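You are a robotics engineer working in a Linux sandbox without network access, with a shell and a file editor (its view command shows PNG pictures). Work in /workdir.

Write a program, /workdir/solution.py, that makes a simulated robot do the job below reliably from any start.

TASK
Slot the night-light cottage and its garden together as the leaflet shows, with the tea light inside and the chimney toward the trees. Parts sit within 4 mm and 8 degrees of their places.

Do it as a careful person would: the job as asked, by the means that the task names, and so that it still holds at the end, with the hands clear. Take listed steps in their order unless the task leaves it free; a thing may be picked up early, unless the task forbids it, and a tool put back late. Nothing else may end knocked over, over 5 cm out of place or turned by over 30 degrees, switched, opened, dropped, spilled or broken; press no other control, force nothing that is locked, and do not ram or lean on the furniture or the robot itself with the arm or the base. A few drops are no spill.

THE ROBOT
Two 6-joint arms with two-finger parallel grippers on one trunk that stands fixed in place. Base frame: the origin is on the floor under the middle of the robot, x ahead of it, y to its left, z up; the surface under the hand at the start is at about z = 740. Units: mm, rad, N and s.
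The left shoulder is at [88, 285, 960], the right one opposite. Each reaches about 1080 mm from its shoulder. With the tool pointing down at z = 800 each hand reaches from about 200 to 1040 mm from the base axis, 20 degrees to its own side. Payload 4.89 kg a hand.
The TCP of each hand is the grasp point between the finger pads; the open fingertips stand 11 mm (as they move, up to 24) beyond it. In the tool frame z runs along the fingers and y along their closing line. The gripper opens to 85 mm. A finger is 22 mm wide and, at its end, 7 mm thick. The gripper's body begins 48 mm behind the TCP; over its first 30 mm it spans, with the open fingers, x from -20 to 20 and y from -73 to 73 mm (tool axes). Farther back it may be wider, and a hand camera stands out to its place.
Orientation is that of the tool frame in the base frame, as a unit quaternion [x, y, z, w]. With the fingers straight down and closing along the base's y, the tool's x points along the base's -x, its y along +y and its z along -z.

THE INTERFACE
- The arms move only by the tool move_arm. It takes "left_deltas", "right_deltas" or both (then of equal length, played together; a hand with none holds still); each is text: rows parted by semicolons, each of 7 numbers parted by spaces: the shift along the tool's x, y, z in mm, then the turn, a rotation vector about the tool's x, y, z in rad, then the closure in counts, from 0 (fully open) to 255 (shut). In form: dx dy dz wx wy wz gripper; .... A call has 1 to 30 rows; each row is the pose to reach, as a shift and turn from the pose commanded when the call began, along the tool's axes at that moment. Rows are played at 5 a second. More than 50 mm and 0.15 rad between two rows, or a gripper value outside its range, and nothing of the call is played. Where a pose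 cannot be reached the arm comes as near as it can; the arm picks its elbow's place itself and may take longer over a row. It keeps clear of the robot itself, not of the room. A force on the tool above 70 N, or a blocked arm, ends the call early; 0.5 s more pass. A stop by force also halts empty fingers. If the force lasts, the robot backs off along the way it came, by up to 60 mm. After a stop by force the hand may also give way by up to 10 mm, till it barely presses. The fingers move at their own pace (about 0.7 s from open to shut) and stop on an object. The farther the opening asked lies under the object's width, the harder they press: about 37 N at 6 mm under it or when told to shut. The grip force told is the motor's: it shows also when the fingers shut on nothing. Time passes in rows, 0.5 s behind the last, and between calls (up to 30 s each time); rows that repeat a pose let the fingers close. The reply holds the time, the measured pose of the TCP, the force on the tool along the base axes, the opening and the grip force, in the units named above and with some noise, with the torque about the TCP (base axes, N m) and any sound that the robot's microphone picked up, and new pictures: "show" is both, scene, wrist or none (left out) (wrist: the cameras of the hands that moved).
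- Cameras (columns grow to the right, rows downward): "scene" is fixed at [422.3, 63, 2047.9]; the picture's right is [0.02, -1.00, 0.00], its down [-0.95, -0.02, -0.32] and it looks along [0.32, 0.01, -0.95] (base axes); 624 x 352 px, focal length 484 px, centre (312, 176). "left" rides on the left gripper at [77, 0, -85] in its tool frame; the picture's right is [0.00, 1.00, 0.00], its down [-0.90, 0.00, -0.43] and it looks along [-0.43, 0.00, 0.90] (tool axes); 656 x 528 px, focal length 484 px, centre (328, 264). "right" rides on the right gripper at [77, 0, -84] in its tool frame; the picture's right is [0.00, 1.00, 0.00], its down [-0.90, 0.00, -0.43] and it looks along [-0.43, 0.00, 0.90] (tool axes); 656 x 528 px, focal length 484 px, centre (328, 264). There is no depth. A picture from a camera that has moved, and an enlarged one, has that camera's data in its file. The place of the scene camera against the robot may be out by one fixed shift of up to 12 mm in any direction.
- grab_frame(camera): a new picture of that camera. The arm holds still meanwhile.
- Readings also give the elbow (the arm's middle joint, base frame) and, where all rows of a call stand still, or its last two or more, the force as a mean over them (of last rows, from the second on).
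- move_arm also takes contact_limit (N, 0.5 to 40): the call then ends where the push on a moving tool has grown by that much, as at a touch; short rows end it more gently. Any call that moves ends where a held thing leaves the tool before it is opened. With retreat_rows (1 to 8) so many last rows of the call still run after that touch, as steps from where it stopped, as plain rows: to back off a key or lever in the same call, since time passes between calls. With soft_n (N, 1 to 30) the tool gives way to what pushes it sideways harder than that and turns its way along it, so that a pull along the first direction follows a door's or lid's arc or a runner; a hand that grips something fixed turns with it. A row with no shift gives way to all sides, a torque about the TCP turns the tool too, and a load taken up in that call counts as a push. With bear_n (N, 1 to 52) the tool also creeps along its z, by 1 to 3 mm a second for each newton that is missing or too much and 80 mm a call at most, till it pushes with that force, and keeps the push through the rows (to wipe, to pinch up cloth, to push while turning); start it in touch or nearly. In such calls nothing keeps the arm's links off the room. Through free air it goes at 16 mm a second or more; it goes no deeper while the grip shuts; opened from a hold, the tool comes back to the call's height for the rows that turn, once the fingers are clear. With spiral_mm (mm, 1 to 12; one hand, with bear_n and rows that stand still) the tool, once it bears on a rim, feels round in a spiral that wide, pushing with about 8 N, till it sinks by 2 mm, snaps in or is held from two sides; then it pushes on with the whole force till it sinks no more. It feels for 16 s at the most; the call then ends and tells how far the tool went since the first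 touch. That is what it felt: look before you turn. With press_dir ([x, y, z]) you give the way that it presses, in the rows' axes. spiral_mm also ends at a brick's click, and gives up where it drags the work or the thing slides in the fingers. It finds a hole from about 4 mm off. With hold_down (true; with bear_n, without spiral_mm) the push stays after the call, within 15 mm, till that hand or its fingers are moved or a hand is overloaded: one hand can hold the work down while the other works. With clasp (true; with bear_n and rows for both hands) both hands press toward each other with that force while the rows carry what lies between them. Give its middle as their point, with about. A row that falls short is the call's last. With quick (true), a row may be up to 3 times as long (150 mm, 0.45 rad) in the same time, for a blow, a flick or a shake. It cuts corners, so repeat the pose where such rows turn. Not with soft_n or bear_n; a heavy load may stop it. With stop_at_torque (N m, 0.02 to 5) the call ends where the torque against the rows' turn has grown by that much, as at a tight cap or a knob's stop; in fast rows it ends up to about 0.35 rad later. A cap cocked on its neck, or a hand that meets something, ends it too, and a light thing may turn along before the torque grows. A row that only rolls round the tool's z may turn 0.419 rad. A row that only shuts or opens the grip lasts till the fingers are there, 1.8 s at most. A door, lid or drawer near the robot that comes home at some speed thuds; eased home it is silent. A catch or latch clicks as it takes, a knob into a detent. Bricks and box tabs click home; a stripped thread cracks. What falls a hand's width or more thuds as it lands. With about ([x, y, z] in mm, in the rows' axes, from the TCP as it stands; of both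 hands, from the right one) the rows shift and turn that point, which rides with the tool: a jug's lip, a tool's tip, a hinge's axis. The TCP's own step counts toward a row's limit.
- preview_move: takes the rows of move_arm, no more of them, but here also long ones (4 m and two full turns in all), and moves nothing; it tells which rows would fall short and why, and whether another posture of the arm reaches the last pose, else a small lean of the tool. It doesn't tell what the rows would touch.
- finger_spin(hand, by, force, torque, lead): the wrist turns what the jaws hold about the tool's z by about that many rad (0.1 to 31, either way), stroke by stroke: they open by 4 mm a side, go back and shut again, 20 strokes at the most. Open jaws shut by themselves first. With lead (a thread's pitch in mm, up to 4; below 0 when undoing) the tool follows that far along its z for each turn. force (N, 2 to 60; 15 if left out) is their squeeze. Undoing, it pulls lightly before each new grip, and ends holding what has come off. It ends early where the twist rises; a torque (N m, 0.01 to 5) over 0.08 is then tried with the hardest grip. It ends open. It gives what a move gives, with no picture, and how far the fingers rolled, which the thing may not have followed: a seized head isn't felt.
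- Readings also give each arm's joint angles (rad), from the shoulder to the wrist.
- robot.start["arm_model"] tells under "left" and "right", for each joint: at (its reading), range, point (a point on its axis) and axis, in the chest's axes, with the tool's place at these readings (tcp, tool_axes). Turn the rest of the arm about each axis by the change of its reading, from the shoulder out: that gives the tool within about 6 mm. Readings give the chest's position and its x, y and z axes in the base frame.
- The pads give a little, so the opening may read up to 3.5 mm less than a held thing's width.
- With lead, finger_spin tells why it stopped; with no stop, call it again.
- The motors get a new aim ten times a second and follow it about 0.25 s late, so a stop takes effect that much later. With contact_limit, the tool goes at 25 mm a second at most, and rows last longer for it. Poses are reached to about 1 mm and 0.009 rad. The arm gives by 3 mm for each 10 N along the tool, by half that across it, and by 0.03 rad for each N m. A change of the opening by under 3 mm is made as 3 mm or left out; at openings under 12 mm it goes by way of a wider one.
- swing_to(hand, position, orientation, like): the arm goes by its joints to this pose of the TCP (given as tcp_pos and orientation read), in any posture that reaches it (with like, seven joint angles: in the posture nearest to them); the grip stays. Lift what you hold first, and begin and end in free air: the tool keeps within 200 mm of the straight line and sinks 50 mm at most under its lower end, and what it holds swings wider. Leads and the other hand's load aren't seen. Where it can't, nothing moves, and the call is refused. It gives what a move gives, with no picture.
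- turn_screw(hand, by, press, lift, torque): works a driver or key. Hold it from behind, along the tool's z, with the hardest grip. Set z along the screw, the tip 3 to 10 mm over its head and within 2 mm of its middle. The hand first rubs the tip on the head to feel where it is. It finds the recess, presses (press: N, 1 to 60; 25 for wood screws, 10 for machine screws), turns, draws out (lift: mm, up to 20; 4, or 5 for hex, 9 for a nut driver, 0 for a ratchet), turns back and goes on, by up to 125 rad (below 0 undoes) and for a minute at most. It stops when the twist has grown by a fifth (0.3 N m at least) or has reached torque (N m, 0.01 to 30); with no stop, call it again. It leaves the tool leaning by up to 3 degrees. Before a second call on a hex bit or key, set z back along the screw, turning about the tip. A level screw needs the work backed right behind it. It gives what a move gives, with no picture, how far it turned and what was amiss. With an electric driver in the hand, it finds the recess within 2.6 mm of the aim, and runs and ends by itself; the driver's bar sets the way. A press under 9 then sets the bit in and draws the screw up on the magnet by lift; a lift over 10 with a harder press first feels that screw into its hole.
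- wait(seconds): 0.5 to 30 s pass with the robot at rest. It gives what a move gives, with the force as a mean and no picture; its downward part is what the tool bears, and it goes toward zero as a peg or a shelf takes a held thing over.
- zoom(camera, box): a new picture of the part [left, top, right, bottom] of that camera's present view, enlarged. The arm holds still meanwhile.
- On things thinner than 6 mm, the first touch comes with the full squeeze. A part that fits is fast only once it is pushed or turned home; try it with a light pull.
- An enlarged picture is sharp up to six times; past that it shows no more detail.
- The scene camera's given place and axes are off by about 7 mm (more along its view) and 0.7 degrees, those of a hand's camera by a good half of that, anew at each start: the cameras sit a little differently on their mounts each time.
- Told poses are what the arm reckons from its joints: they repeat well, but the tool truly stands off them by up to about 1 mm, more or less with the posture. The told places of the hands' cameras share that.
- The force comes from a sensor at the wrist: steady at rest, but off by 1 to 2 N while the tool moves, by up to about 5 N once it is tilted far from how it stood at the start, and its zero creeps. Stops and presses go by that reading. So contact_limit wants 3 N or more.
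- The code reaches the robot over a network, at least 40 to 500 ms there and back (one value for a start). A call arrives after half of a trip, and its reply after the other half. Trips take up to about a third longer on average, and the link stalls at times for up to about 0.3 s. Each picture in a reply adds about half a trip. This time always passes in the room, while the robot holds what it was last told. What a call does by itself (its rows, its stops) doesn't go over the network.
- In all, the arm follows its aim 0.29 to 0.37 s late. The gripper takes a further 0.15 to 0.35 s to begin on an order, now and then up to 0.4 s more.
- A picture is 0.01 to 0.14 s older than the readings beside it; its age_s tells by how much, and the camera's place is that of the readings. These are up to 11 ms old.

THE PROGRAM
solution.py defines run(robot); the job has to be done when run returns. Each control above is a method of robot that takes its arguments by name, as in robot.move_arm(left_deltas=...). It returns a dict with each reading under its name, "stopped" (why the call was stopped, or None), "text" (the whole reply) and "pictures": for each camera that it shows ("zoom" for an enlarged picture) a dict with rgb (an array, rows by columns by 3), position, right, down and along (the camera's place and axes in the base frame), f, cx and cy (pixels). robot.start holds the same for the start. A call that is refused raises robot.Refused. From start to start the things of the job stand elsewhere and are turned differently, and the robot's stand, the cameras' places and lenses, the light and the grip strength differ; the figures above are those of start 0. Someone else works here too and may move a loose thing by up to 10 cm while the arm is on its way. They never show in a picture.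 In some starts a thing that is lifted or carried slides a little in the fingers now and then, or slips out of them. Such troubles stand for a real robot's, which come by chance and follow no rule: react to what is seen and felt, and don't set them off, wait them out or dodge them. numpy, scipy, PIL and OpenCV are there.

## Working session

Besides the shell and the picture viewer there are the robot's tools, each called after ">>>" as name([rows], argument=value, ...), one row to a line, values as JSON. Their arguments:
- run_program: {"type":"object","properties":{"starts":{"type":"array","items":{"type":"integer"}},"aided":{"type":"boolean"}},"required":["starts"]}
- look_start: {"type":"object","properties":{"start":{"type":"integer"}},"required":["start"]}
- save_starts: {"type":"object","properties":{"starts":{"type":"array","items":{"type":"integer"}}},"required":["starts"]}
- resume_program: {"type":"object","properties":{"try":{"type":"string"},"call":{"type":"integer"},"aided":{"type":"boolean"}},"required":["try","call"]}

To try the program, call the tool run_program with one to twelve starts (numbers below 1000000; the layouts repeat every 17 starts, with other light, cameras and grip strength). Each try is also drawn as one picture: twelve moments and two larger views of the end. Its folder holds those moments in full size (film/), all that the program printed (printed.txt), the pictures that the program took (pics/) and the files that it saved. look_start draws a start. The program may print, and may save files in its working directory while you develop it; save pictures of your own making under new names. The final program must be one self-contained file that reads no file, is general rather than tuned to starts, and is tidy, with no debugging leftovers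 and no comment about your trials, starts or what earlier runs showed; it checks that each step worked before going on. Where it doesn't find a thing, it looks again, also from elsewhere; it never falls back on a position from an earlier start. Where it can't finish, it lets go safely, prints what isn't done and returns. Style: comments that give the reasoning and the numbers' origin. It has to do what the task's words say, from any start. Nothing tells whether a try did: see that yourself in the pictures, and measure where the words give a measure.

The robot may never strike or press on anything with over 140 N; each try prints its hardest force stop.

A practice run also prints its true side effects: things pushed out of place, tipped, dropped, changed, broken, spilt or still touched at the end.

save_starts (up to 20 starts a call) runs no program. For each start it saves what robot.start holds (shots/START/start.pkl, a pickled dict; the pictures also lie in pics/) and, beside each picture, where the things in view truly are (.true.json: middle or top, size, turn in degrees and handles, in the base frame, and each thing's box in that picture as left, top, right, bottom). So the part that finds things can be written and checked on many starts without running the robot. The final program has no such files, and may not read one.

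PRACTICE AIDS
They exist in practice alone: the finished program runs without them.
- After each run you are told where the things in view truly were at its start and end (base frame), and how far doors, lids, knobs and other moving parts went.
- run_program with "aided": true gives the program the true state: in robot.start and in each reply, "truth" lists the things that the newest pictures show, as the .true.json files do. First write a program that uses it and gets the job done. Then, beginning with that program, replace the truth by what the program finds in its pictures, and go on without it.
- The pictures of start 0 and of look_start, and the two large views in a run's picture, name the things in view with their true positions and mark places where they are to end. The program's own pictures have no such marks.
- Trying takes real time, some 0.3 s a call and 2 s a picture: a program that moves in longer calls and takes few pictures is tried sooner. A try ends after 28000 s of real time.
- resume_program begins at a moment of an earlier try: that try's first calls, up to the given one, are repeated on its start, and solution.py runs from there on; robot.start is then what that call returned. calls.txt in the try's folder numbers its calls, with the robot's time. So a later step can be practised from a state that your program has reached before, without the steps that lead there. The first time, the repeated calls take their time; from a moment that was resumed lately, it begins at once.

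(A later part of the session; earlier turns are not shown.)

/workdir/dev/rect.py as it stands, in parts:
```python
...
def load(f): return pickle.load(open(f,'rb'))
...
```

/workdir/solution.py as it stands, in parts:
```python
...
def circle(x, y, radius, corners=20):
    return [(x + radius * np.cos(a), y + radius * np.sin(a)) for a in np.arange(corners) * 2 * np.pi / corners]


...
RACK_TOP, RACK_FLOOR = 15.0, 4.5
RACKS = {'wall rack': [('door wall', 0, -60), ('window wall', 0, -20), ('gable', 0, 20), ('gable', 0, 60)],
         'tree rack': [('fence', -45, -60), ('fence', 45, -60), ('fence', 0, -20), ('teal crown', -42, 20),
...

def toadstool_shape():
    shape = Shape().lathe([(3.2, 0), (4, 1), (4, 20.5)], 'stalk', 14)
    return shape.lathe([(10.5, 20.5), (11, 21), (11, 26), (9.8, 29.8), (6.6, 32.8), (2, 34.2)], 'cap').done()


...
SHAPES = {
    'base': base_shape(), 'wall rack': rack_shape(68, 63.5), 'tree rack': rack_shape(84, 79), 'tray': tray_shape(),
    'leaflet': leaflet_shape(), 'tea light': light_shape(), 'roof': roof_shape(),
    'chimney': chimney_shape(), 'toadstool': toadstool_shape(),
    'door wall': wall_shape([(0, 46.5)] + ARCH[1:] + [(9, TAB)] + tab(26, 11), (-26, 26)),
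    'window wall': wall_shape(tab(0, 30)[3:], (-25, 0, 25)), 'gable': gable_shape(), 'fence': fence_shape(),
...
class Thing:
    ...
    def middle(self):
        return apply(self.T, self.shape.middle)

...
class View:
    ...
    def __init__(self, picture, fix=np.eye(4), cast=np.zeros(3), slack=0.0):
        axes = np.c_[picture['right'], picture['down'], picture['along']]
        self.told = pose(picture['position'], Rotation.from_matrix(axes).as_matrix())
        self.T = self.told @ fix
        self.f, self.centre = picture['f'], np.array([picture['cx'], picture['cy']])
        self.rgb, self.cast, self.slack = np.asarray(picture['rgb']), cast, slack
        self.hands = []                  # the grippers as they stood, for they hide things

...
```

View /workdir/runs/026_start210/film.png

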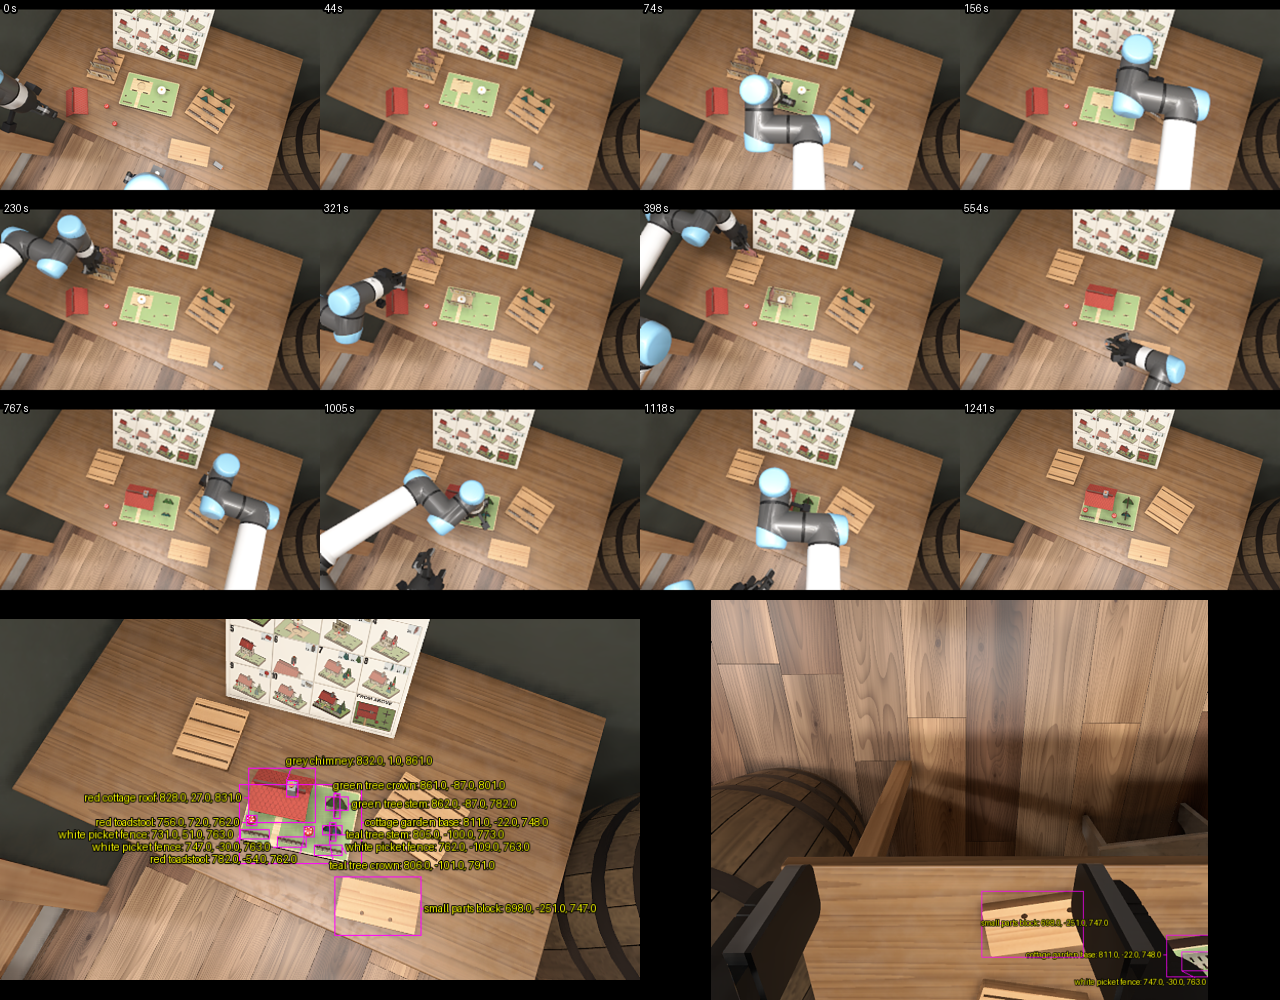

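```bash
cd /workdir && cat > dev/measure_026.py <<'EOF'
import numpy as np
# true end poses as reported by the run: name x y z turn
E = {
200: "base 760 78 748 -81;tea 780 127 768 -32;door 752 122 779 99;gable 772 170 797 -171;gable 786 83 797 -171;roof 779 127 831 -81;chim 783 101 861 99;gstem 809 12 782 -81;gcrown 810 12 801 -170;tstem 753 0 773 -81;tcrown 753 0 791 -171;fence 684 153 763 -81;fence 697 72 763 -82;fence 709 -6 763 -81;toad 731 47 762 0;toad 709 174 762 0",
201: "base 812 3 748 -96;door 815 48 779 -97;win 871 42 779 -97;gable 848 89 797 -7;gable 838 2 797 -7;roof 843 45 831 -97;chim 840 19 861 83;gstem 842 -74 782 84;gcrown 841 -74 801 -7;tstem 784 -70 773 84;tcrown 784 -70 791 -6;fence 759 96 763 83;fence 749 14 763 84;fence 740 -65 763 84;toad 776 -19 762 0;toad 788 109 762 0",
202: "base 815 9 748 84;door 812 -36 779 -96;win 757 -30 779 -96;gable 780 -77 797 -6;gable 789 11 797 -6;roof 785 -33 831 84;chim 787 -6 861 84;gstem 785 86 782 -97;gcrown 785 87 801 173;tstem 843 82 773 -96;tcrown 843 83 791 176;fence 878 -2 763 -96;fence 870 -84 763 -96;fence 887 77 763 -96;toad 852 31 762 0;toad 840 -97 762 0",
203: "base 781 -42 748 17;door 739 -57 779 17;win 723 -4 779 17;gable 689 -44 797 -73;gable 773 -18 797 -73;roof 730 -31 831 17;chim 755 -23 861 17;gstem 840 16 782 -163;gcrown 840 15 801 107;tstem 859 -39 773 18;tcrown 859 -38 791 108;fence 718 -129 763 -163;fence 796 -105 763 17;fence 873 -81 763 18;toad 816 -67 762 0;toad 694 -107 762 0",
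204: "base 758 66 748 -83;door 751 110 779 97;win 807 117 779 97;gable 774 157 797 -173;gable 785 70 797 -174;roof 780 113 831 -83;chim 783 88 861 97;gstem 805 -4 782 -83;gcrown 805 -4 801 -173;tstem 747 -13 773 -83;tcrown 747 -13 791 -174;fence 685 143 763 -83;fence 694 62 763 -83;fence 704 -17 763 -83;toad 728 36 762 0;toad 711 162 762 0",
205: "base 767 69 748 144;door 804 44 779 145;win 772 -1 779 145;gable 824 -4 797 -126;gable 752 47 797 -126;roof 788 21 831 145;chim 766 36 861 145;gstem 684 81 782 145;gcrown 684 81 801 -125;tstem 717 129 773 144;tcrown 717 130 791 -126;fence 874 71 763 -36;fence 807 119 763 144;fence 742 165 763 144;toad 765 111 762 0;toad 871 39 762 0",
206: "base 827 11 748 -90;tea 853 56 768 151;door 825 56 779 -90;win 881 56 779 -90;gable 853 100 797 -1;gable 853 12 797 180;roof 853 56 831 -90;chim 853 31 861 -90;gstem 864 -63 782 -90;gcrown 864 -63 801 180;tstem 806 -65 773 -90;tcrown 806 -65 791 -180;fence 762 15 763 -90;fence 763 97 763 -91;fence 762 -65 763 -90;toad 793 -15 762 0",
207: "base 800 -7 748 -109;tea 839 27 768 98;door 813 36 779 71;win 866 18 779 71;gable 853 69 797 -19;gable 825 -14 797 -19;roof 839 27 831 -109;chim 830 2 861 -109;gstem 812 -90 782 71;gcrown 812 -89 801 -18;tstem 756 -73 773 -109;tcrown 756 -73 791 161;fence 767 95 763 -110;fence 740 18 763 72;fence 715 -58 763 71;toad 799 101 762 0",
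208: "base 798 40 748 -166;tea 848 26 768 0;door 841 53 779 14;win 855 -1 779 14;gable 891 37 797 -76;gable 806 15 797 -76;roof 848 26 831 -165;chim 823 20 861 -166;gstem 735 -14 782 -166;gcrown 735 -15 801 104;tstem 719 42 773 -166;tcrown 718 41 791 -76;fence 865 123 763 -167;fence 786 104 763 14;fence 708 84 763 -166;toad 764 67 762 0",
209: "base 731 -44 748 -92;door 731 1 779 88;win 787 -2 779 88;gable 761 44 797 178;gable 757 -44 797 178;roof 759 0 831 -92;chim 758 -26 861 -93;gstem 766 -119 782 -92;gcrown 766 -119 801 -3;tstem 708 -119 773 -92;tcrown 708 -118 791 178;fence 667 -37 763 -92;fence 670 44 763 88;fence 664 -117 763 87;toad 699 59 762 0;toad 695 -69 762 0",
210: "base 811 -22 748 -79;door 800 22 779 -79;win 855 32 779 -79;gable 836 -16 797 10;roof 828 27 831 -79;chim 832 1 861 101;gstem 862 -87 782 -79;gcrown 861 -87 801 -169;tstem 805 -100 773 -79;tcrown 806 -101 791 -169;fence 747 -30 763 -79;fence 731 51 763 -79;fence 762 -109 763 -79;toad 782 -54 762 0;toad 756 72 762 0",
211: "base 806 -7 748 -80;door 796 36 779 100;win 851 46 779 100;gable 816 85 797 -171;gable 831 -2 797 -170;roof 823 41 831 -81;chim 827 16 861 100;gstem 856 -74 782 -80;gcrown 855 -74 801 -170;tstem 799 -86 773 100;tcrown 799 -86 791 -171;fence 742 -14 763 -81;fence 728 67 763 -81;fence 755 -93 763 -80;toad 777 -39 762 0;toad 753 88 762 0",
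}
N = dict(tea=([(-45,26,768)],None), door=([(-45,-2,779)],0), win=([(-45,54,779)],0), gable=([(-89,26,797),(-1,26,797)],90),
         roof=([(-45,26,831)],0), chim=([(-19,26,861)],0), gstem=([(74,38,782)],0), gcrown=([(74,38,801)],90),
         tstem=([(76,-20,773)],0), tcrown=([(76,-20,791)],90), fence=([(-86,-64,763),(-4,-64,763),(76,-64,763)],0),
         toad=([(-102,-36,762),(26,-34,762)],None))
for s, t in E.items():
    rows = [(r.split()[0], np.array(r.split()[1:], float)) for r in t.split(';')]
    b = rows[0][1]; a = np.radians(b[3]); R = np.array([[np.cos(a), np.sin(a)], [-np.sin(a), np.cos(a)]])
    wd, wa, seen = (0, ''), (0, ''), {}
    for n, p in rows[1:]:
        q = np.r_[R @ (p[:2]-b[:2]), p[2]]
        d = min(np.linalg.norm(q-np.array(x)) for x in N[n][0]); wd = max(wd, (d, n)); seen[n] = seen.get(n, 0)+1
        if N[n][1] is not None:
            per = 360 if n == 'roof' else 180
            wa = max(wa, (abs((p[3]-b[3]-N[n][1]+per/2) % per - per/2), n))
    print(s, 'worst %.1f mm (%s), %.0f deg (%s)' % (*wd, *wa), '| not listed:', [n for n in N if seen.get(n, 0) < len(N[n][0])])
EOF
python3 dev/measure_026.py; ls runs/026_start201/pics | wc -l; ls runs/026_start201/pics | tail -12
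```

```text
200 worst 1.5 mm (gcrown), 1 deg (gcrown) | not listed: ['win']
201 worst 1.8 mm (fence), 1 deg (win) | not listed: ['tea']
202 worst 1.2 mm (chim), 2 deg (tcrown) | not listed: ['tea']
203 worst 1.2 mm (gcrown), 1 deg (tstem) | not listed: ['tea']
204 worst 1.9 mm (roof), 1 deg (tcrown) | not listed: ['tea']
205 worst 1.3 mm (chim), 1 deg (win) | not listed: ['tea']
206 worst 1.0 mm (gstem), 1 deg (gable) | not listed: ['toad']
207 worst 0.9 mm (chim), 1 deg (gcrown) | not listed: ['toad']
208 worst 1.4 mm (tcrown), 1 deg (roof) | not listed: ['toad']
209 worst 1.3 mm (tcrown), 1 deg (gcrown) | not listed: ['tea']
210 worst 1.5 mm (gcrown), 1 deg (gable) | not listed: ['tea', 'gable']
211 worst 1.5 mm (gcrown), 1 deg (tcrown) | not listed: ['tea']
358
612_right.json
612_right.png
613_zoom.json
613_zoom.png
616_left.json
616_left.png
621_right.json
621_right.png
624_left.json
624_left.png
626_left.json
626_left.png
```

```bash
cd /workdir && cat runs/026_start201/pics/626_left.json; echo; cat > dev/check_hidden.py <<'EOF'
import sys, glob, json, os, numpy as np, cv2
sys.path.insert(0, '/workdir')
import solution as S
base = {200:(760,78,-81),201:(812,3,-96),202:(815,9,84),203:(781,-42,17),204:(758,66,-83),205:(767,69,144),206:(827,11,-90),207:(800,-7,-109),208:(798,40,-166),209:(731,-44,-92),210:(811,-22,-79),211:(806,-7,-80)}
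def W(s, p):
    x, y, a = base[s]; a = np.radians(a); p = np.atleast_2d(p).astype(float)
    return np.c_[x + np.cos(a)*p[:,0] - np.sin(a)*p[:,1], y + np.sin(a)*p[:,0] + np.cos(a)*p[:,1], p[:,2]]
def cams(s):
    for f in sorted(glob.glob(f'runs/026_start{s}/pics/*.json')):
        if 'scene' in f: continue
        yield f[:-5] + '.png', json.load(open(f))
def proj(c, P):
    d = P - np.array(c['position']); z = d @ np.array(c['along'])
    return np.c_[c['cx'] + c['f']*(d @ np.array(c['right']))/z, c['cy'] + c['f']*(d @ np.array(c['down']))/z], z
def tile(s, f, c, centre, marks, half, label):
    im = cv2.imread(f); uv, z = proj(c, W(s, centre)); r = half*c['f']/z[0]; k = 150/r
    M = np.array([[k,0,150-k*uv[0,0]],[0,k,150-k*uv[0,1]]]); out = cv2.warpAffine(im, M, (300,300), flags=cv2.INTER_CUBIC)
    for u in proj(c, W(s, marks))[0]:
        cv2.circle(out, tuple(int(round(v)) for v in M @ np.r_[u,1]), 1, (255,0,255), -1)
    cv2.putText(out, f'{s} {label} {os.path.basename(f)[:-4]}', (3,14), 0, .45, (0,255,255), 1); return out
t = np.linspace(0, 2*np.pi, 24, endpoint=False)
ring = lambda x,y,z,r: np.c_[x+r*np.cos(t), y+r*np.sin(t), z+0*t]
sh = S.SHAPES['tea light']; cl = sh.cloud; rad = np.hypot(cl[:,0], cl[:,1]); R = rad.max(); top = cl[rad > R-1, 2].max() - sh.middle[2] + 768
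print('tea light radius', R, 'rim z', top)
tiles = []
for s in (201,202,203,204,205,209,210,211):
    best = None
    for f, c in cams(s):
        P = W(s, ring(-45,26,top,R*.6)); uv, z = proj(c, P); d = np.array(c['position']) - P.mean(0)
        if z.min() < 50 or d[2]/np.linalg.norm(d) < .8: continue
        im = cv2.imread(f); h, w = im.shape[:2]
        if uv.min() < 20 or uv[:,0].max() > w-20 or uv[:,1].max() > h-20: continue
        px = im[uv[:,1].astype(int), uv[:,0].astype(int)].astype(float)
        if np.mean((px.min(1)/px.max(1).clip(1) > .66) & (px.max(1) > 90)) > .6: best = (f, c)
    tiles.append(tile(s, *best, (-45,26,top), ring(-45,26,top,R), 60, 'tea'))
def last(s, p, side=None):
    out = []
    for f, c in list(cams(s))[-8:]:
        uv, z = proj(c, W(s, p)); h, w = cv2.imread(f).shape[:2]
        if z[0] > 50 and 10 < uv[0,0] < w-10 and 10 < uv[0,1] < h-10:
            d = np.array(c['position']) - W(s, p)[0]; o = W(s, np.array(p)+side)[0] - W(s, p)[0]
            out.append((d @ o/np.linalg.norm(d), f, c))
    return max(out, key=lambda e: e[0])[1:]
cl = S.SHAPES['toadstool'].cloud; rad = np.hypot(cl[:,0], cl[:,1]); Rt = rad.max(); zt = cl[rad > Rt-.5, 2].mean() - S.SHAPES['toadstool'].middle[2] + 762
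for s, p in ((206,(-102,-36)), (207,(26,-34)), (208,(-102,-36))):
    tiles.append(tile(s, *last(s, (*p,zt), np.array([0,-.5,1])), (*p,zt), ring(*p,zt,Rt), 35, 'toad'))
tiles.append(tile(200, *last(200, (-45,54,779), np.array([0,1,0])), (-45,54,785), [(x,54,756) for x in range(-85,-4,8)], 70, 'window wall'))
tiles.append(tile(210, *last(210, (-89,26,797), np.array([-1,0,0])), (-89,26,795), [(-89,y,756) for y in range(-6,60,8)], 70, 'gable'))
while len(tiles) % 5: tiles.append(0*tiles[0])
cv2.imwrite('dev/hidden_026.png', np.vstack([np.hstack(tiles[i:i+5]) for i in range(0, len(tiles), 5)]))
EOF
python3 dev/check_hidden.py
```

```text
{"position": [930.0, 213.8, 981.2], "right": [0.3837, -0.7641, 0.5186], "down": [-0.8015, 0.0033, 0.598], "along": [-0.4587, -0.6451, -0.6111], "f": 484.1, "cx": 328.0, "cy": 264.0, "age_s": 0.034}
tea light radius 19.000000000000004 rim z 767.6
```

View /workdir/dev/hidden_026.png

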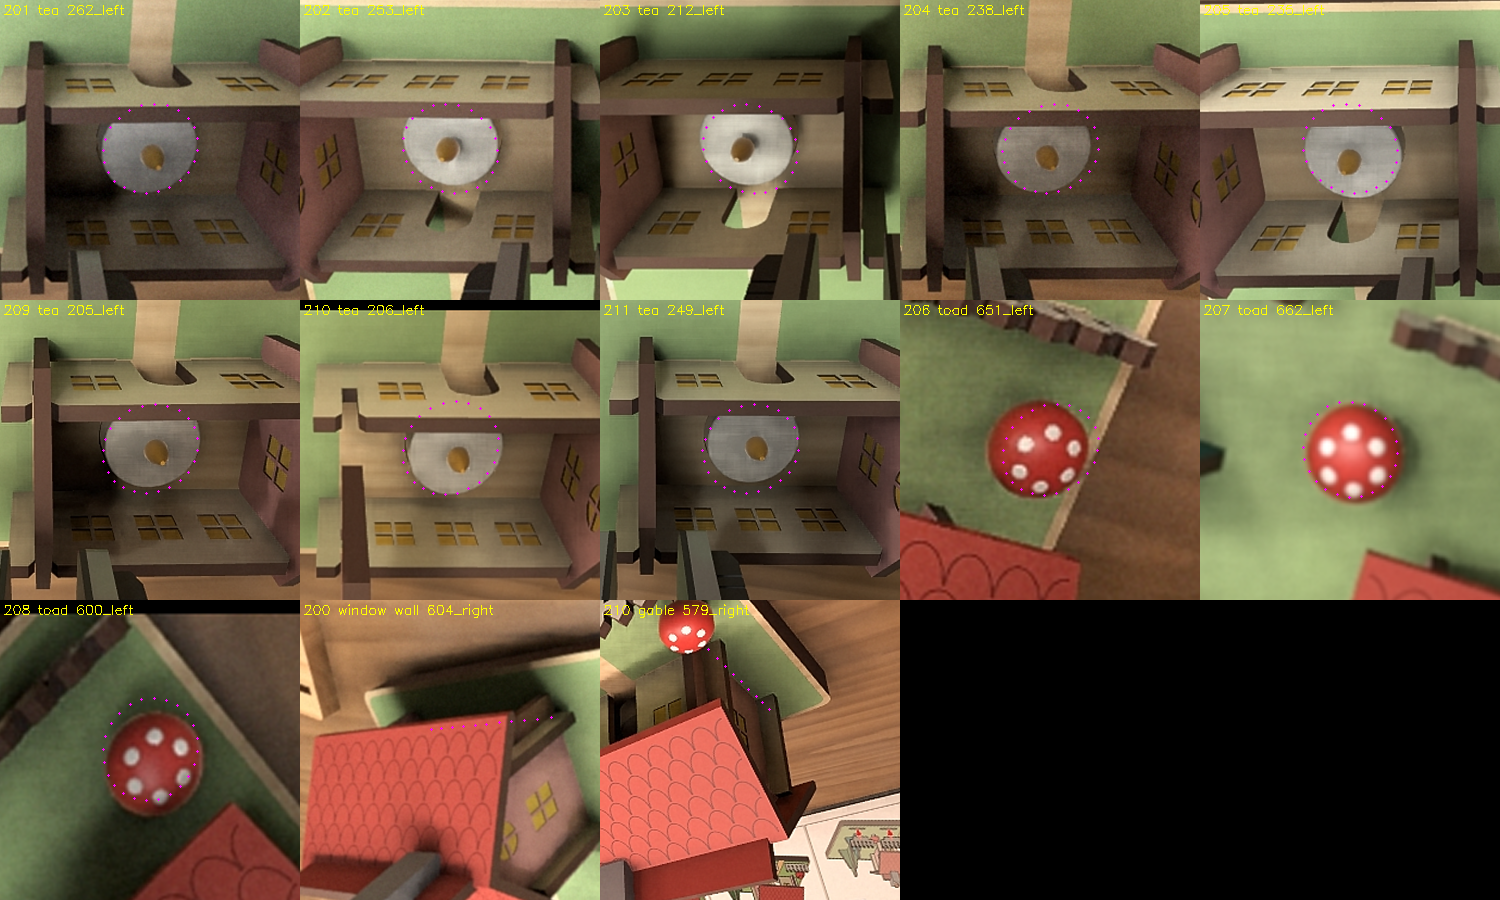

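>>> run_program(starts=[212,213,214,215,216], aided=false)

```text
start 212: the program ran to its end; ended at 1768 s after 627 calls; force stops 0; side effects: none; picture: runs/027_start212/film.png
truly, at the start (base frame, mm): cottage garden base middle [749.0, -11.0, 748.0], turned -11.0 degrees; battery tea light middle [622.0, 79.0, 764.0], turned -17.0 degrees; cottage door wall middle [841.0, 202.0, 778.0], turned -77.0 degrees; cottage window wall middle [880.0, 211.0, 778.0], turned -77.0 degrees; pink cottage gable middle [919.0, 220.0, 786.0], turned -77.0 degrees; pink cottage gable middle [958.0, 229.0, 786.0], turned -77.0 degrees; red cottage roof middle [711.0, 253.0, 771.0], turned 101.0 degrees; grey chimney middle [904.0, -57.0, 762.0], turned -177.0 degrees; green tree stem middle [984.0, -184.0, 781.0], turned -95.0 degrees; green tree crown middle [977.0, -268.0, 789.0], turned -95.0 degrees; teal tree stem middle [937.0, -264.0, 772.0], turned -95.0 degrees; teal tree crown middle [944.0, -181.0, 779.0], turned -95.0 degrees; white picket fence middle [865.0, -171.0, 762.0], turned -95.0 degrees; white picket fence middle [857.0, -260.0, 762.0], turned -95.0 degrees; white picket fence middle [901.0, -219.0, 762.0], turned -95.0 degrees; red toadstool middle [647.0, -300.0, 757.0], turned 0.0 degrees
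truly, at the end (base frame, mm): cottage garden base middle [749.0, -12.0, 748.0], turned -10.0 degrees; cottage door wall middle [705.0, -5.0, 779.0], turned -11.0 degrees; cottage window wall middle [715.0, 50.0, 779.0], turned -11.0 degrees; pink cottage gable middle [667.0, 30.0, 797.0], turned 79.0 degrees; pink cottage gable middle [753.0, 14.0, 797.0], turned -100.0 degrees; red cottage roof middle [710.0, 22.0, 831.0], turned -10.0 degrees; grey chimney middle [736.0, 18.0, 861.0], turned 170.0 degrees; green tree stem middle [829.0, 13.0, 782.0], turned 170.0 degrees; green tree crown middle [829.0, 12.0, 801.0], turned -100.0 degrees; teal tree stem middle [820.0, -45.0, 773.0], turned 169.0 degrees; teal tree crown middle [820.0, -45.0, 791.0], turned -101.0 degrees; white picket fence middle [734.0, -74.0, 763.0], turned 169.0 degrees; white picket fence middle [653.0, -59.0, 763.0], turned 170.0 degrees; white picket fence middle [812.0, -88.0, 763.0], turned 170.0 degrees; red toadstool middle [642.0, -28.0, 762.0], turned 56.0 degrees; red toadstool middle [768.0, -50.0, 762.0], turned -75.0 degrees
outer gable: the gable slipped out of the fingers
outer gable: the gable slipped out of the fingers
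fence 2: the fence slipped out of the fingers
Done: all parts were seen in their places.

start 213: the program ran to its end; ended at 1309 s after 541 calls; force stops 0; side effects: none; picture: runs/027_start213/film.png
truly, at the start (base frame, mm): cottage garden base middle [867.0, 18.0, 748.0], turned -105.0 degrees; battery tea light middle [696.0, -64.0, 757.0], turned -87.0 degrees; cottage door wall middle [868.0, 260.0, 778.0], turned -79.0 degrees; cottage window wall middle [908.0, 268.0, 778.0], turned -79.0 degrees; pink cottage gable middle [947.0, 276.0, 786.0], turned -79.0 degrees; pink cottage gable middle [986.0, 284.0, 786.0], turned -79.0 degrees; red cottage roof middle [738.0, 316.0, 771.0], turned 119.0 degrees; grey chimney middle [970.0, -368.0, 762.0], turned 74.0 degrees; green tree stem middle [954.0, -198.0, 781.0], turned -84.0 degrees; green tree crown middle [963.0, -282.0, 789.0], turned -84.0 degrees; teal tree stem middle [924.0, -286.0, 772.0], turned -84.0 degrees; teal tree crown middle [915.0, -203.0, 779.0], turned -84.0 degrees; white picket fence middle [835.0, -208.0, 762.0], turned -84.0 degrees; white picket fence middle [844.0, -298.0, 762.0], turned -84.0 degrees; white picket fence middle [879.0, -249.0, 762.0], turned -84.0 degrees; red toadstool middle [753.0, -403.0, 757.0], turned 94.0 degrees
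truly, at the end (base frame, mm): cottage garden base middle [799.0, -2.0, 748.0], turned -102.0 degrees; cottage door wall middle [807.0, 43.0, 779.0], turned -102.0 degrees; cottage window wall middle [862.0, 31.0, 779.0], turned -102.0 degrees; pink cottage gable middle [844.0, 80.0, 797.0], turned -12.0 degrees; pink cottage gable middle [825.0, -6.0, 797.0], turned -13.0 degrees; red cottage roof middle [834.0, 36.0, 831.0], turned -102.0 degrees; grey chimney middle [829.0, 11.0, 861.0], turned 78.0 degrees; green tree stem middle [820.0, -82.0, 782.0], turned -102.0 degrees; green tree crown middle [820.0, -82.0, 801.0], turned -12.0 degrees; teal tree stem middle [763.0, -72.0, 773.0], turned 78.0 degrees; teal tree crown middle [763.0, -72.0, 791.0], turned 168.0 degrees; white picket fence middle [755.0, 96.0, 763.0], turned -102.0 degrees; white picket fence middle [737.0, 16.0, 763.0], turned 78.0 degrees; white picket fence middle [720.0, -63.0, 763.0], turned 78.0 degrees; red toadstool middle [760.0, -20.0, 762.0], turned 140.0 degrees; red toadstool middle [786.0, 105.0, 762.0], turned 24.0 degrees
Done: all parts were seen in their places.

start 214: the program ran to its end; ended at 1454 s after 550 calls; force stops 0; side effects: none; picture: runs/027_start214/film.png
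truly, at the start (base frame, mm): cottage garden base middle [765.0, -100.0, 748.0], turned 168.0 degrees; battery tea light middle [663.0, -16.0, 773.0], turned -161.0 degrees; cottage door wall middle [856.0, 148.0, 778.0], turned -89.0 degrees; cottage window wall middle [896.0, 149.0, 778.0], turned -89.0 degrees; pink cottage gable middle [936.0, 150.0, 786.0], turned -89.0 degrees; pink cottage gable middle [976.0, 151.0, 786.0], turned -89.0 degrees; red cottage roof middle [731.0, 264.0, 771.0], turned -170.0 degrees; grey chimney middle [899.0, -170.0, 750.0], turned -138.0 degrees; green tree stem middle [954.0, -268.0, 781.0], turned -87.0 degrees; green tree crown middle [959.0, -352.0, 789.0], turned -87.0 degrees; teal tree stem middle [919.0, -354.0, 772.0], turned -87.0 degrees; teal tree crown middle [914.0, -270.0, 779.0], turned -87.0 degrees; white picket fence middle [834.0, -271.0, 762.0], turned -87.0 degrees; white picket fence middle [839.0, -361.0, 762.0], turned -87.0 degrees; white picket fence middle [877.0, -314.0, 762.0], turned -87.0 degrees; red toadstool middle [1049.0, -347.0, 757.0], turned -20.0 degrees
truly, at the end (base frame, mm): cottage garden base middle [765.0, -99.0, 748.0], turned 168.0 degrees; battery tea light middle [803.0, -134.0, 768.0], turned -161.0 degrees; cottage door wall middle [809.0, -107.0, 779.0], turned -12.0 degrees; cottage window wall middle [797.0, -162.0, 779.0], turned -12.0 degrees; pink cottage gable middle [846.0, -144.0, 797.0], turned -102.0 degrees; pink cottage gable middle [760.0, -125.0, 797.0], turned -102.0 degrees; red cottage roof middle [803.0, -134.0, 831.0], turned 168.0 degrees; grey chimney middle [778.0, -129.0, 861.0], turned -12.0 degrees; green tree stem middle [684.0, -121.0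, 782.0], turned -12.0 degrees; green tree crown middle [684.0, -121.0, 801.0], turned 78.0 degrees; teal tree stem middle [695.0, -64.0, 773.0], turned -13.0 degrees; teal tree crown middle [695.0, -63.0, 791.0], turned 78.0 degrees; white picket fence middle [862.0, -56.0, 763.0], turned -12.0 degrees; white picket fence middle [782.0, -38.0, 763.0], turned -13.0 degrees; white picket fence middle [704.0, -21.0, 763.0], turned -12.0 degrees; red toadstool middle [747.0, -61.0, 762.0], turned -135.0 degrees
Done: all parts were seen in their places.

start 215: the program ran to its end; ended at 1351 s after 521 calls; force stops 0; side effects: none; picture: runs/027_start215/film.png
truly, at the start (base frame, mm): cottage garden base middle [822.0, 9.0, 748.0], turned 46.0 degrees; battery tea light middle [712.0, -2.0, 773.0], turned 82.0 degrees; cottage door wall middle [823.0, 293.0, 778.0], turned -102.0 degrees; cottage window wall middle [863.0, 285.0, 778.0], turned -102.0 degrees; pink cottage gable middle [902.0, 277.0, 786.0], turned -102.0 degrees; pink cottage gable middle [941.0, 269.0, 786.0], turned -102.0 degrees; red cottage roof middle [696.0, 267.0, 771.0], turned 166.0 degrees; grey chimney middle [857.0, -128.0, 762.0], turned 8.0 degrees; green tree stem middle [982.0, -228.0, 781.0], turned -96.0 degrees; green tree crown middle [974.0, -312.0, 789.0], turned -96.0 degrees; teal tree stem middle [934.0, -308.0, 772.0], turned -96.0 degrees; teal tree crown middle [942.0, -224.0, 779.0], turned -96.0 degrees; white picket fence middle [863.0, -213.0, 762.0], turned -96.0 degrees; white picket fence middle [854.0, -303.0, 762.0], turned -96.0 degrees; white picket fence middle [898.0, -262.0, 762.0], turned -96.0 degrees; red toadstool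 middle [751.0, -415.0, 757.0], turned 119.0 degrees
truly, at the end (base frame, mm): cottage garden base middle [792.0, 9.0, 748.0], turned 47.0 degrees; cottage door wall middle [763.0, -25.0, 779.0], turned -133.0 degrees; cottage window wall middle [722.0, 13.0, 779.0], turned -133.0 degrees; pink cottage gable middle [713.0, -38.0, 797.0], turned 137.0 degrees; pink cottage gable middle [772.0, 26.0, 797.0], turned 137.0 degrees; red cottage roof middle [742.0, -6.0, 831.0], turned 47.0 degrees; grey chimney middle [760.0, 13.0, 861.0], turned 47.0 degrees; green tree stem middle [814.0, 89.0, 782.0], turned -133.0 degrees; green tree crown middle [814.0, 89.0, 801.0], turned 137.0 degrees; teal tree stem middle [858.0, 51.0, 773.0], turned -133.0 degrees; teal tree crown middle [858.0, 51.0, 791.0], turned 137.0 degrees; white picket fence middle [836.0, -37.0, 763.0], turned -133.0 degrees; white picket fence middle [781.0, -97.0, 763.0], turned -133.0 degrees; white picket fence middle [890.0, 21.0, 763.0], turned -133.0 degrees; red toadstool middle [749.0, -91.0, 762.0], turned 87.0 degrees; red toadstool middle [834.0, 5.0, 762.0], turned -9.0 degrees
Done: all parts were seen in their places.

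start 216: the program ran to its end; ended at 1314 s after 505 calls; force stops 0; side effects: none; picture: runs/027_start216/film.png
truly, at the start (base frame, mm): cottage garden base middle [874.0, 106.0, 748.0], turned -71.0 degrees; battery tea light middle [778.0, 161.0, 773.0], turned 60.0 degrees; cottage door wall middle [857.0, 358.0, 778.0], turned -84.0 degrees; cottage window wall middle [897.0, 362.0, 778.0], turned -84.0 degrees; pink cottage gable middle [937.0, 366.0, 786.0], turned -84.0 degrees; pink cottage gable middle [977.0, 369.0, 786.0], turned -84.0 degrees; red cottage roof middle [718.0, 408.0, 771.0], turned 153.0 degrees; grey chimney middle [670.0, 6.0, 762.0], turned 84.0 degrees; green tree stem middle [981.0, -131.0, 781.0], turned -94.0 degrees; green tree crown middle [976.0, -215.0, 789.0], turned -94.0 degrees; teal tree stem middle [936.0, -213.0, 772.0], turned -94.0 degrees; teal tree crown middle [941.0, -129.0, 779.0], turned -94.0 degrees; white picket fence middle [861.0, -121.0, 762.0], turned -94.0 degrees; white picket fence middle [856.0, -211.0, 762.0], turned -94.0 degrees; white picket fence middle [898.0, -168.0, 762.0], turned -94.0 degrees; red toadstool middle [837.0, -309.0, 757.0], turned -52.0 degrees
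truly, at the end (base frame, mm): cottage garden base middle [766.0, 107.0, 748.0], turned -66.0 degrees; cottage door wall middle [746.0, 147.0, 779.0], turned -66.0 degrees; pink cottage gable middle [753.0, 199.0, 797.0], turned 24.0 degrees; pink cottage gable middle [789.0, 119.0, 797.0], turned -155.0 degrees; red cottage roof middle [771.0, 159.0, 831.0], turned -66.0 degrees; grey chimney middle [781.0, 136.0, 861.0], turned 114.0 degrees; green tree stem middle [830.0, 55.0, 782.0], turned -66.0 degrees; green tree crown middle [830.0, 55.0, 801.0], turned -155.0 degrees; teal tree stem middle [778.0, 30.0, 773.0], turned -66.0 degrees; teal tree crown middle [778.0, 30.0, 791.0], turned -156.0 degrees; white picket fence middle [705.0, 85.0, 763.0], turned -66.0 degrees; white picket fence middle [672.0, 160.0, 763.0], turned -66.0 degrees; white picket fence middle [737.0, 12.0, 763.0], turned -66.0 degrees; red toadstool middle [745.0, 70.0, 762.0], turned 24.0 degrees; red toadstool middle [692.0, 186.0, 762.0], turned -125.0 degrees
Done: all parts were seen in their places.
```

```bash
cd /workdir && python3 - <<'EOF'
src = open('dev/measure_026.py').read()
E = '''E = {
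212: "base 749 -12 748 -10;door 705 -5 779 -11;win 715 50 779 -11;gable 667 30 797 79;gable 753 14 797 -100;roof 710 22 831 -10;chim 736 18 861 170;gstem 829 13 782 170;gcrown 829 12 801 -100;tstem 820 -45 773 169;tcrown 820 -45 791 -101;fence 734 -74 763 169;fence 653 -59 763 170;fence 812 -88 763 170;toad 642 -28 762 0;toad 768 -50 762 0",
213: "base 799 -2 748 -102;door 807 43 779 -102;win 862 31 779 -102;gable 844 80 797 -12;gable 825 -6 797 -13;roof 834 36 831 -102;chim 829 11 861 78;gstem 820 -82 782 -102;gcrown 820 -82 801 -12;tstem 763 -72 773 78;tcrown 763 -72 791 168;fence 755 96 763 -102;fence 737 16 763 78;fence 720 -63 763 78;toad 760 -20 762 0;toad 786 105 762 0",
214: "base 765 -99 748 168;tea 803 -134 768 0;door 809 -107 779 -12;win 797 -162 779 -12;gable 846 -144 797 -102;gable 760 -125 797 -102;roof 803 -134 831 168;chim 778 -129 861 -12;gstem 684 -121 782 -12;gcrown 684 -121 801 78;tstem 695 -64 773 -13;tcrown 695 -63 791 78;fence 862 -56 763 -12;fence 782 -38 763 -13;fence 704 -21 763 -12;toad 747 -61 762 0",
215: "base 792 9 748 47;door 763 -25 779 -133;win 722 13 779 -133;gable 713 -38 797 137;gable 772 26 797 137;roof 742 -6 831 47;chim 760 13 861 47;gstem 814 89 782 -133;gcrown 814 89 801 137;tstem 858 51 773 -133;tcrown 858 51 791 137;fence 836 -37 763 -133;fence 781 -97 763 -133;fence 890 21 763 -133;toad 749 -91 762 0;toad 834 5 762 0",
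216: "base 766 107 748 -66;door 746 147 779 -66;gable 753 199 797 24;gable 789 119 797 -155;roof 771 159 831 -66;chim 781 136 861 114;gstem 830 55 782 -66;gcrown 830 55 801 -155;tstem 778 30 773 -66;tcrown 778 30 791 -156;fence 705 85 763 -66;fence 672 160 763 -66;fence 737 12 763 -66;toad 745 70 762 0;toad 692 186 762 0",
}
'''
exec('import numpy as np\n' + E + src[src.index('N = dict'):])
s = open('dev/check_hidden.py').read()
s = s.replace('026', '027')
a = s.index('base = {'); b = s.index('\n', a)
s = s[:a] + 'base = {212:(749,-12,-10),213:(799,-2,-102),214:(765,-99,168),215:(792,9,47),216:(766,107,-66)}' + s[b:]
s = s.replace('(201,202,203,204,205,209,210,211)', '(212,213,215,216)').replace('((206,(-102,-36)), (207,(26,-34)), (208,(-102,-36)))', '((214,(-102,-36)),)')
s = '\n'.join(l for l in s.split('\n') if 'tile(200' not in l and 'tile(210' not in l)
exec(s)
EOF
md5sum solution.py runs/027_start216/solution.py runs/026_start200/solution.py
```

```text
212 worst 1.8 mm (toad), 1 deg (win) | not listed: ['tea']
213 worst 1.1 mm (gable), 1 deg (gable) | not listed: ['tea']
214 worst 1.8 mm (fence), 1 deg (tstem) | not listed: ['toad']
215 worst 1.0 mm (fence), 0 deg (win) | not listed: ['tea']
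216 worst 1.5 mm (fence), 1 deg (gcrown) | not listed: ['tea', 'win']
tea light radius 19.000000000000004 rim z 767.6
2288da4572a56a472626f0480c5a455d  solution.py
2288da4572a56a472626f0480c5a455d  runs/027_start216/solution.py
2288da4572a56a472626f0480c5a455d  runs/026_start200/solution.py
```

View /workdir/dev/hidden_027.png

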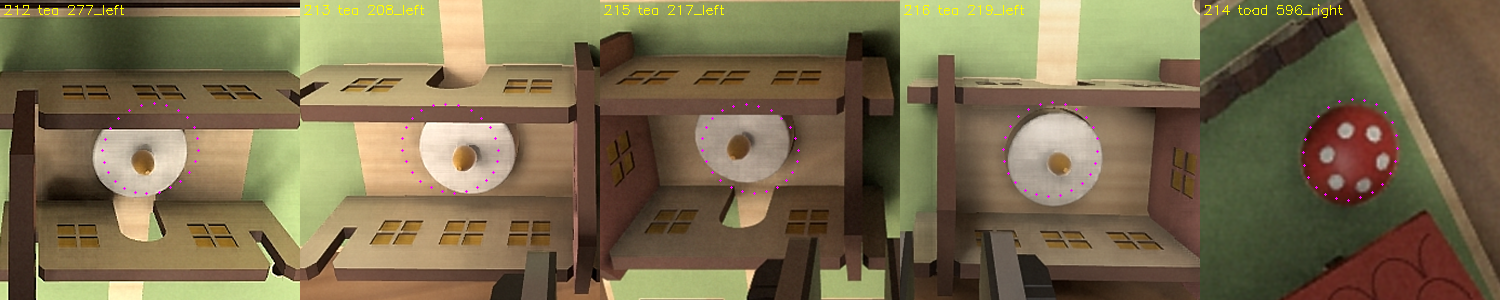

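View /workdir/runs/027_start212/film.png

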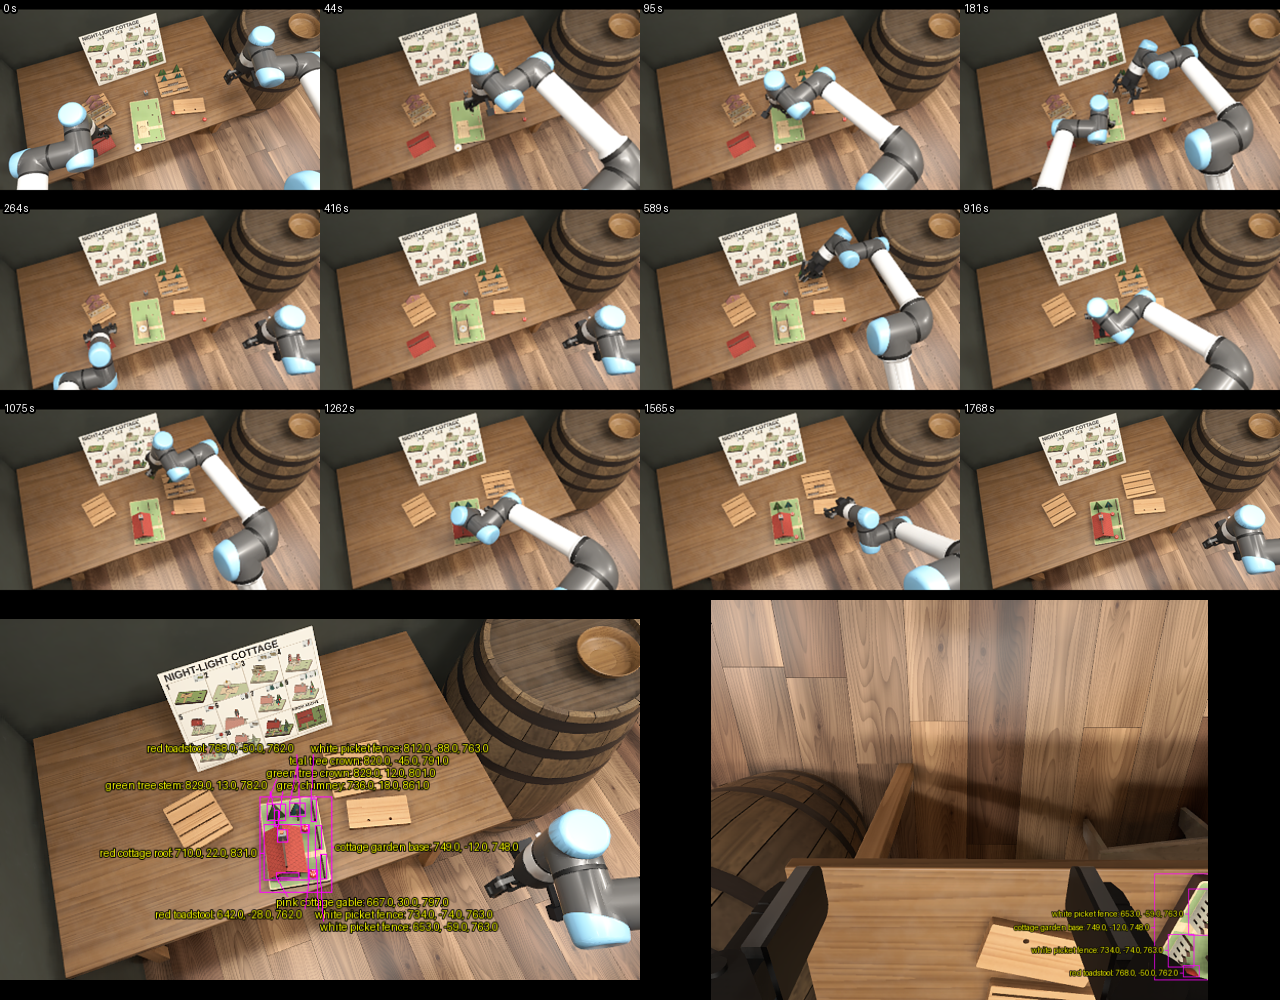

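```bash
cd /workdir && grep -n "^class \|^def \|    def " dev/src/c_vision.py && sed -n '/^class View/,/^class Thing/p' dev/src/c_vision.py | head -90 && sed -n '/^def fit/,/^def /p' dev/src/c_vision.py | head -70 && sed -n '/^def leaflet_steps/,$p' dev/src/b_shapes.py && grep -n "def freedom" -A16 dev/src/e_scene.py; sed -n '/^class Thing/,/^def /p' dev/src/*.py | head -40
```

```text
9:def tone_of(materials, facing):
15:def misfit(tones, wanted):
26:class View:
29:    def __init__(self, picture, fix=np.eye(4), cast=np.zeros(3), slack=0.0):
38:    def size(self):
41:    def project(self, points):
46:    def ray(self, pixel):
50:    def on_level(self, pixel, z):
54:    def inside(self, pixels, rim=0):
58:    def logs(self):
62:    def tones(self, logs):
66:def sample(image, pixels):
71:def clip_near(loop):
82:class Drawing:
85:    def __init__(self, view, things):
131:    def at(self, pixels):
138:class Outline:
142:    def __init__(self, view, drawing, thing):
167:    def search(self, reach):
196:    def errors(self):
204:    def support(self):
210:class Freedom:
213:    def __init__(self, members, mm, degrees):
218:    def move(self, xi):
225:def sliding(things, mm=10, degrees=10, rise=0.0):
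230:def floating(thing, mm=10, degrees=10):
235:def fit(views, scene, targets, freedoms, reaches=(4, 2, 0.8)):
class View:
    """One picture with its camera. 'fix' corrects the camera's told pose, which may still be 'slack' mm off."""

    def __init__(self, picture, fix=np.eye(4), cast=np.zeros(3), slack=0.0):
        axes = np.c_[picture['right'], picture['down'], picture['along']]
        self.told = pose(picture['position'], Rotation.from_matrix(axes).as_matrix())
        self.T = self.told @ fix
        self.f, self.centre = picture['f'], np.array([picture['cx'], picture['cy']])
        self.rgb, self.cast, self.slack = np.asarray(picture['rgb']), cast, slack
        self.hands = []                  # the grippers as they stood, for they hide things

    @property
    def size(self):
        return np.array(self.rgb.shape[1::-1])

    def project(self, points):
        """Pixel places (0 at the picture's rim) and depths."""
        p = (np.asarray(points) - self.T[:3, 3]) @ self.T[:3, :3]
        return p[..., :2] / np.maximum(p[..., 2:], 1) * self.f + self.centre, p[..., 2]

    def ray(self, pixel):
        d = (np.asarray(pixel, float) - self.centre) / self.f
        return unit(np.concatenate([d, np.ones_like(d[..., :1])], -1) @ self.T[:3, :3].T)

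    def on_level(self, pixel, z):
        d = self.ray(pixel)
        return self.T[:3, 3] + d * (z - self.T[2, 3]) / np.minimum(d[..., 2:], -0.05)

    def inside(self, pixels, rim=0):
        return np.all((pixels > rim) & (pixels < self.size - rim), axis=-1)

    def logs(self):
        """Logarithms of the colours, in which shade is a mere offset; 10 counts keep grain in the dark down."""
        return np.log(cv2.GaussianBlur(self.rgb.astype(np.float32), (0, 0), 0.8) + 10)

    def tones(self, logs):
        return logs @ TO_TONE - self.cast.astype(np.float32)


def sample(image, pixels):
    """The image's values at pixel places of shape (n, m, 2)."""
    return cv2.remap(image, (pixels - 0.5).astype(np.float32), None, cv2.INTER_LINEAR, borderMode=cv2.BORDER_REPLICATE)


def clip_near(loop):
    """The part of a loop (camera frame) that lies in front of the camera."""
    kept = []
    for a, b in zip(loop, np.roll(loop, -1, 0)):
        if a[2] >= 5:
            kept.append(a)
        if (a[2] >= 5) != (b[2] >= 5):
            kept.append(a + (b - a) * (5 - a[2]) / (b[2] - a[2]))
    return np.array(kept).reshape(-1, 3)


class Drawing:
    """What a view should show: for each pixel the thing, its face, its material and 1 / depth."""

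    def __init__(self, view, things):
        self.things = list(things) + view.hands
        width, height = view.size
        self.nearness = np.zeros((height, width), np.float32)
        code = np.zeros((height, width), np.int32)
        owners, faces, materials, facing = [-1], [-1], [MATERIAL['table']], [1]
        xs, ys = [((np.arange(n) + 0.5 - c) / view.f).astype(np.float32) for n, c in zip(view.size, view.centre)]
        for number, thing in enumerate(self.things):
            shape, T = thing.shape, inv(view.T) @ thing.T
            corners, normals = apply(T, shape.corners), shape.normals @ T[:3, :3].T
            pixels = corners[:, :2] / np.maximum(corners[:, 2:], 5) * view.f + view.centre - 0.5
            cut = corners[:, 2].min() < 5
            if corners[:, 2].max() < 5 or not cut and (np.any(pixels.max(0) < 0) or np.any(pixels.min(0) > view.size)):
                continue
            fixed = np.round(np.clip(pixels, -2e4, 2e4) * 16).astype(np.int32)
            offsets = np.sum(normals * apply(T, shape.anchors), axis=1)
            for i in np.flatnonzero(offsets < -1e-3):
                loops = [fixed[a:b] for a, b in shape.spans[i]]
                if cut:
                    loops = [clip_near(corners[a:b]) for a, b in shape.spans[i]]
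                    if len(loops[0]) < 3:
                        continue
                    loops = [np.clip(p[:, :2] / p[:, 2:] * view.f + view.centre - 0.5, -2e4, 2e4) for p in loops if len(p)]
                    loops = [np.round(p * 16).astype(np.int32) for p in loops]
                x, y, w, h = cv2.boundingRect(loops[0])
                x0, y0 = max(x >> 4, 0), max(y >> 4, 0)
                x1, y1 = min((x + w >> 4) + 2, width), min((y + h >> 4) + 2, height)
                if x0 >= x1 or y0 >= y1:
                    continue
                mask = np.zeros((y1 - y0, x1 - x0), np.uint8)
                cv2.fillPoly(mask, [p - (x0 * 16, y0 * 16) for p in loops], 1, shift=4)
def fit(views, scene, targets, freedoms, reaches=(4, 2, 0.8)):
    """Moves the freedoms until the targets' edges lie on the pictures' edges.

    Returns for each target the share of its edges that the pictures bear out, and their length.
    """
    loose = [(view, view.T) for view in views if view.slack]
    freedoms = freedoms + [Freedom([(view, T)], view.slack, view.slack / 8) for view, T in loose]
    for reach in reaches:
        outlines = []
        for view in views:
            drawing = Drawing(view, scene)
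            outlines += [Outline(view, drawing, thing).search(reach) for thing in targets if thing in drawing.things]
        for tolerance in reach * np.array([1, 0.6, 0.4, 0.3]) if freedoms else ():
            H = np.diag(np.concatenate([freedom.spread ** -2.0 for freedom in freedoms]))
            g = H @ np.concatenate([freedom.value for freedom in freedoms])
            for outline in outlines:
                errors, world, gradient = outline.errors()
                J = np.zeros((len(errors), len(g)))
                for (k, freedom), (body, sign) in itertools.product(enumerate(freedoms), [(outline.thing, 1), (outline.view, -1)]):
                    if id(body) in freedom.members:
                        frame = freedom.members[id(body)][1]
                        J[:, 6 * k:6 * k + 3] += sign * gradient @ frame[:3, :3]
                        J[:, 6 * k + 3:6 * k + 6] += sign * np.cross(world - frame[:3, 3], gradient) @ frame[:3, :3]
                # Each 3 mm of edge is good to about half a pixel, and the shapes to 0.2 mm.
                noise = np.hypot(0.2, 0.5 / outline.scale)
                weights = outline.quality * outline.lengths / 3 / noise ** 2
                weights = weights / (1 + (errors / np.maximum(tolerance, noise)) ** 2) ** 2
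                H += J.T @ (J * weights[:, None])
                g += J.T @ (errors * weights)
            for freedom, step in zip(freedoms, np.linalg.solve(H, -g).reshape(-1, 6)):
                freedom.move(step)
    sums = [sum((o.support() for o in outlines if o.thing is thing), np.zeros(2)) for thing in targets]
    for view, T in loose:
        view.T = T
    return [(good / max(total, 1e-6), total) for good, total in sums]
49:    def freedom(self, thing):
50-        """How a thing may stand off its reckoned pose."""
51-        if thing.state == 'resting':
52-            return sliding(self.group(thing), 8, 0 if thing.kind in ROUND and abs(thing.T[2, 2]) > 0.9 else 10)
53-        if thing.state == 'slotted':     # a plate can lean in its slot, and slide along a rack's
54-            return Freedom([(thing, thing.T)], (5, 0.5, 0.5), (3, 1, 1)) if thing.on.kind in RACKS else floating(thing, 1.5, 3)
55-        return floating(thing, 6, 15)
56-
57-    def confirm(self, thing, views):
58-        """Refines the pose of a thing and of the board that it is slotted in; False if the views don't show it there."""
59-        leads = [thing.on, thing] if thing.state == 'slotted' else [thing]
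60-        before, targets = self.poses(), self.group(leads[0])
61-        scores = dict(zip(targets, fit(views, self.known(), targets, [self.freedom(lead) for lead in leads], (5, 2.5, 1.2, 0.8))))
62-        share, length = pooled([scores[member] for member in self.group(thing)])
63-        if share < SURE or length < 20:
64-            self.restore(before)
65-        return share >= SURE and length >= 20
class Thing:
    """A shape at a pose. It is 'slotted' in or 'resting' on the board 'on' (None: the table), 'leaning', 'held' or 'lost'."""

    def __init__(self, kind, T, shape=None, state='resting', on=None):
        self.kind, self.T, self.shape, self.state, self.on = kind, T, shape or SHAPES[kind], state, on

    @property
    def middle(self):
        return apply(self.T, self.shape.middle)

    @property
    def cloud(self):
        return apply(self.T, self.shape.cloud)


# ---------------------------------------------------------------- the gripper's shape

def fingertip(opening):
```

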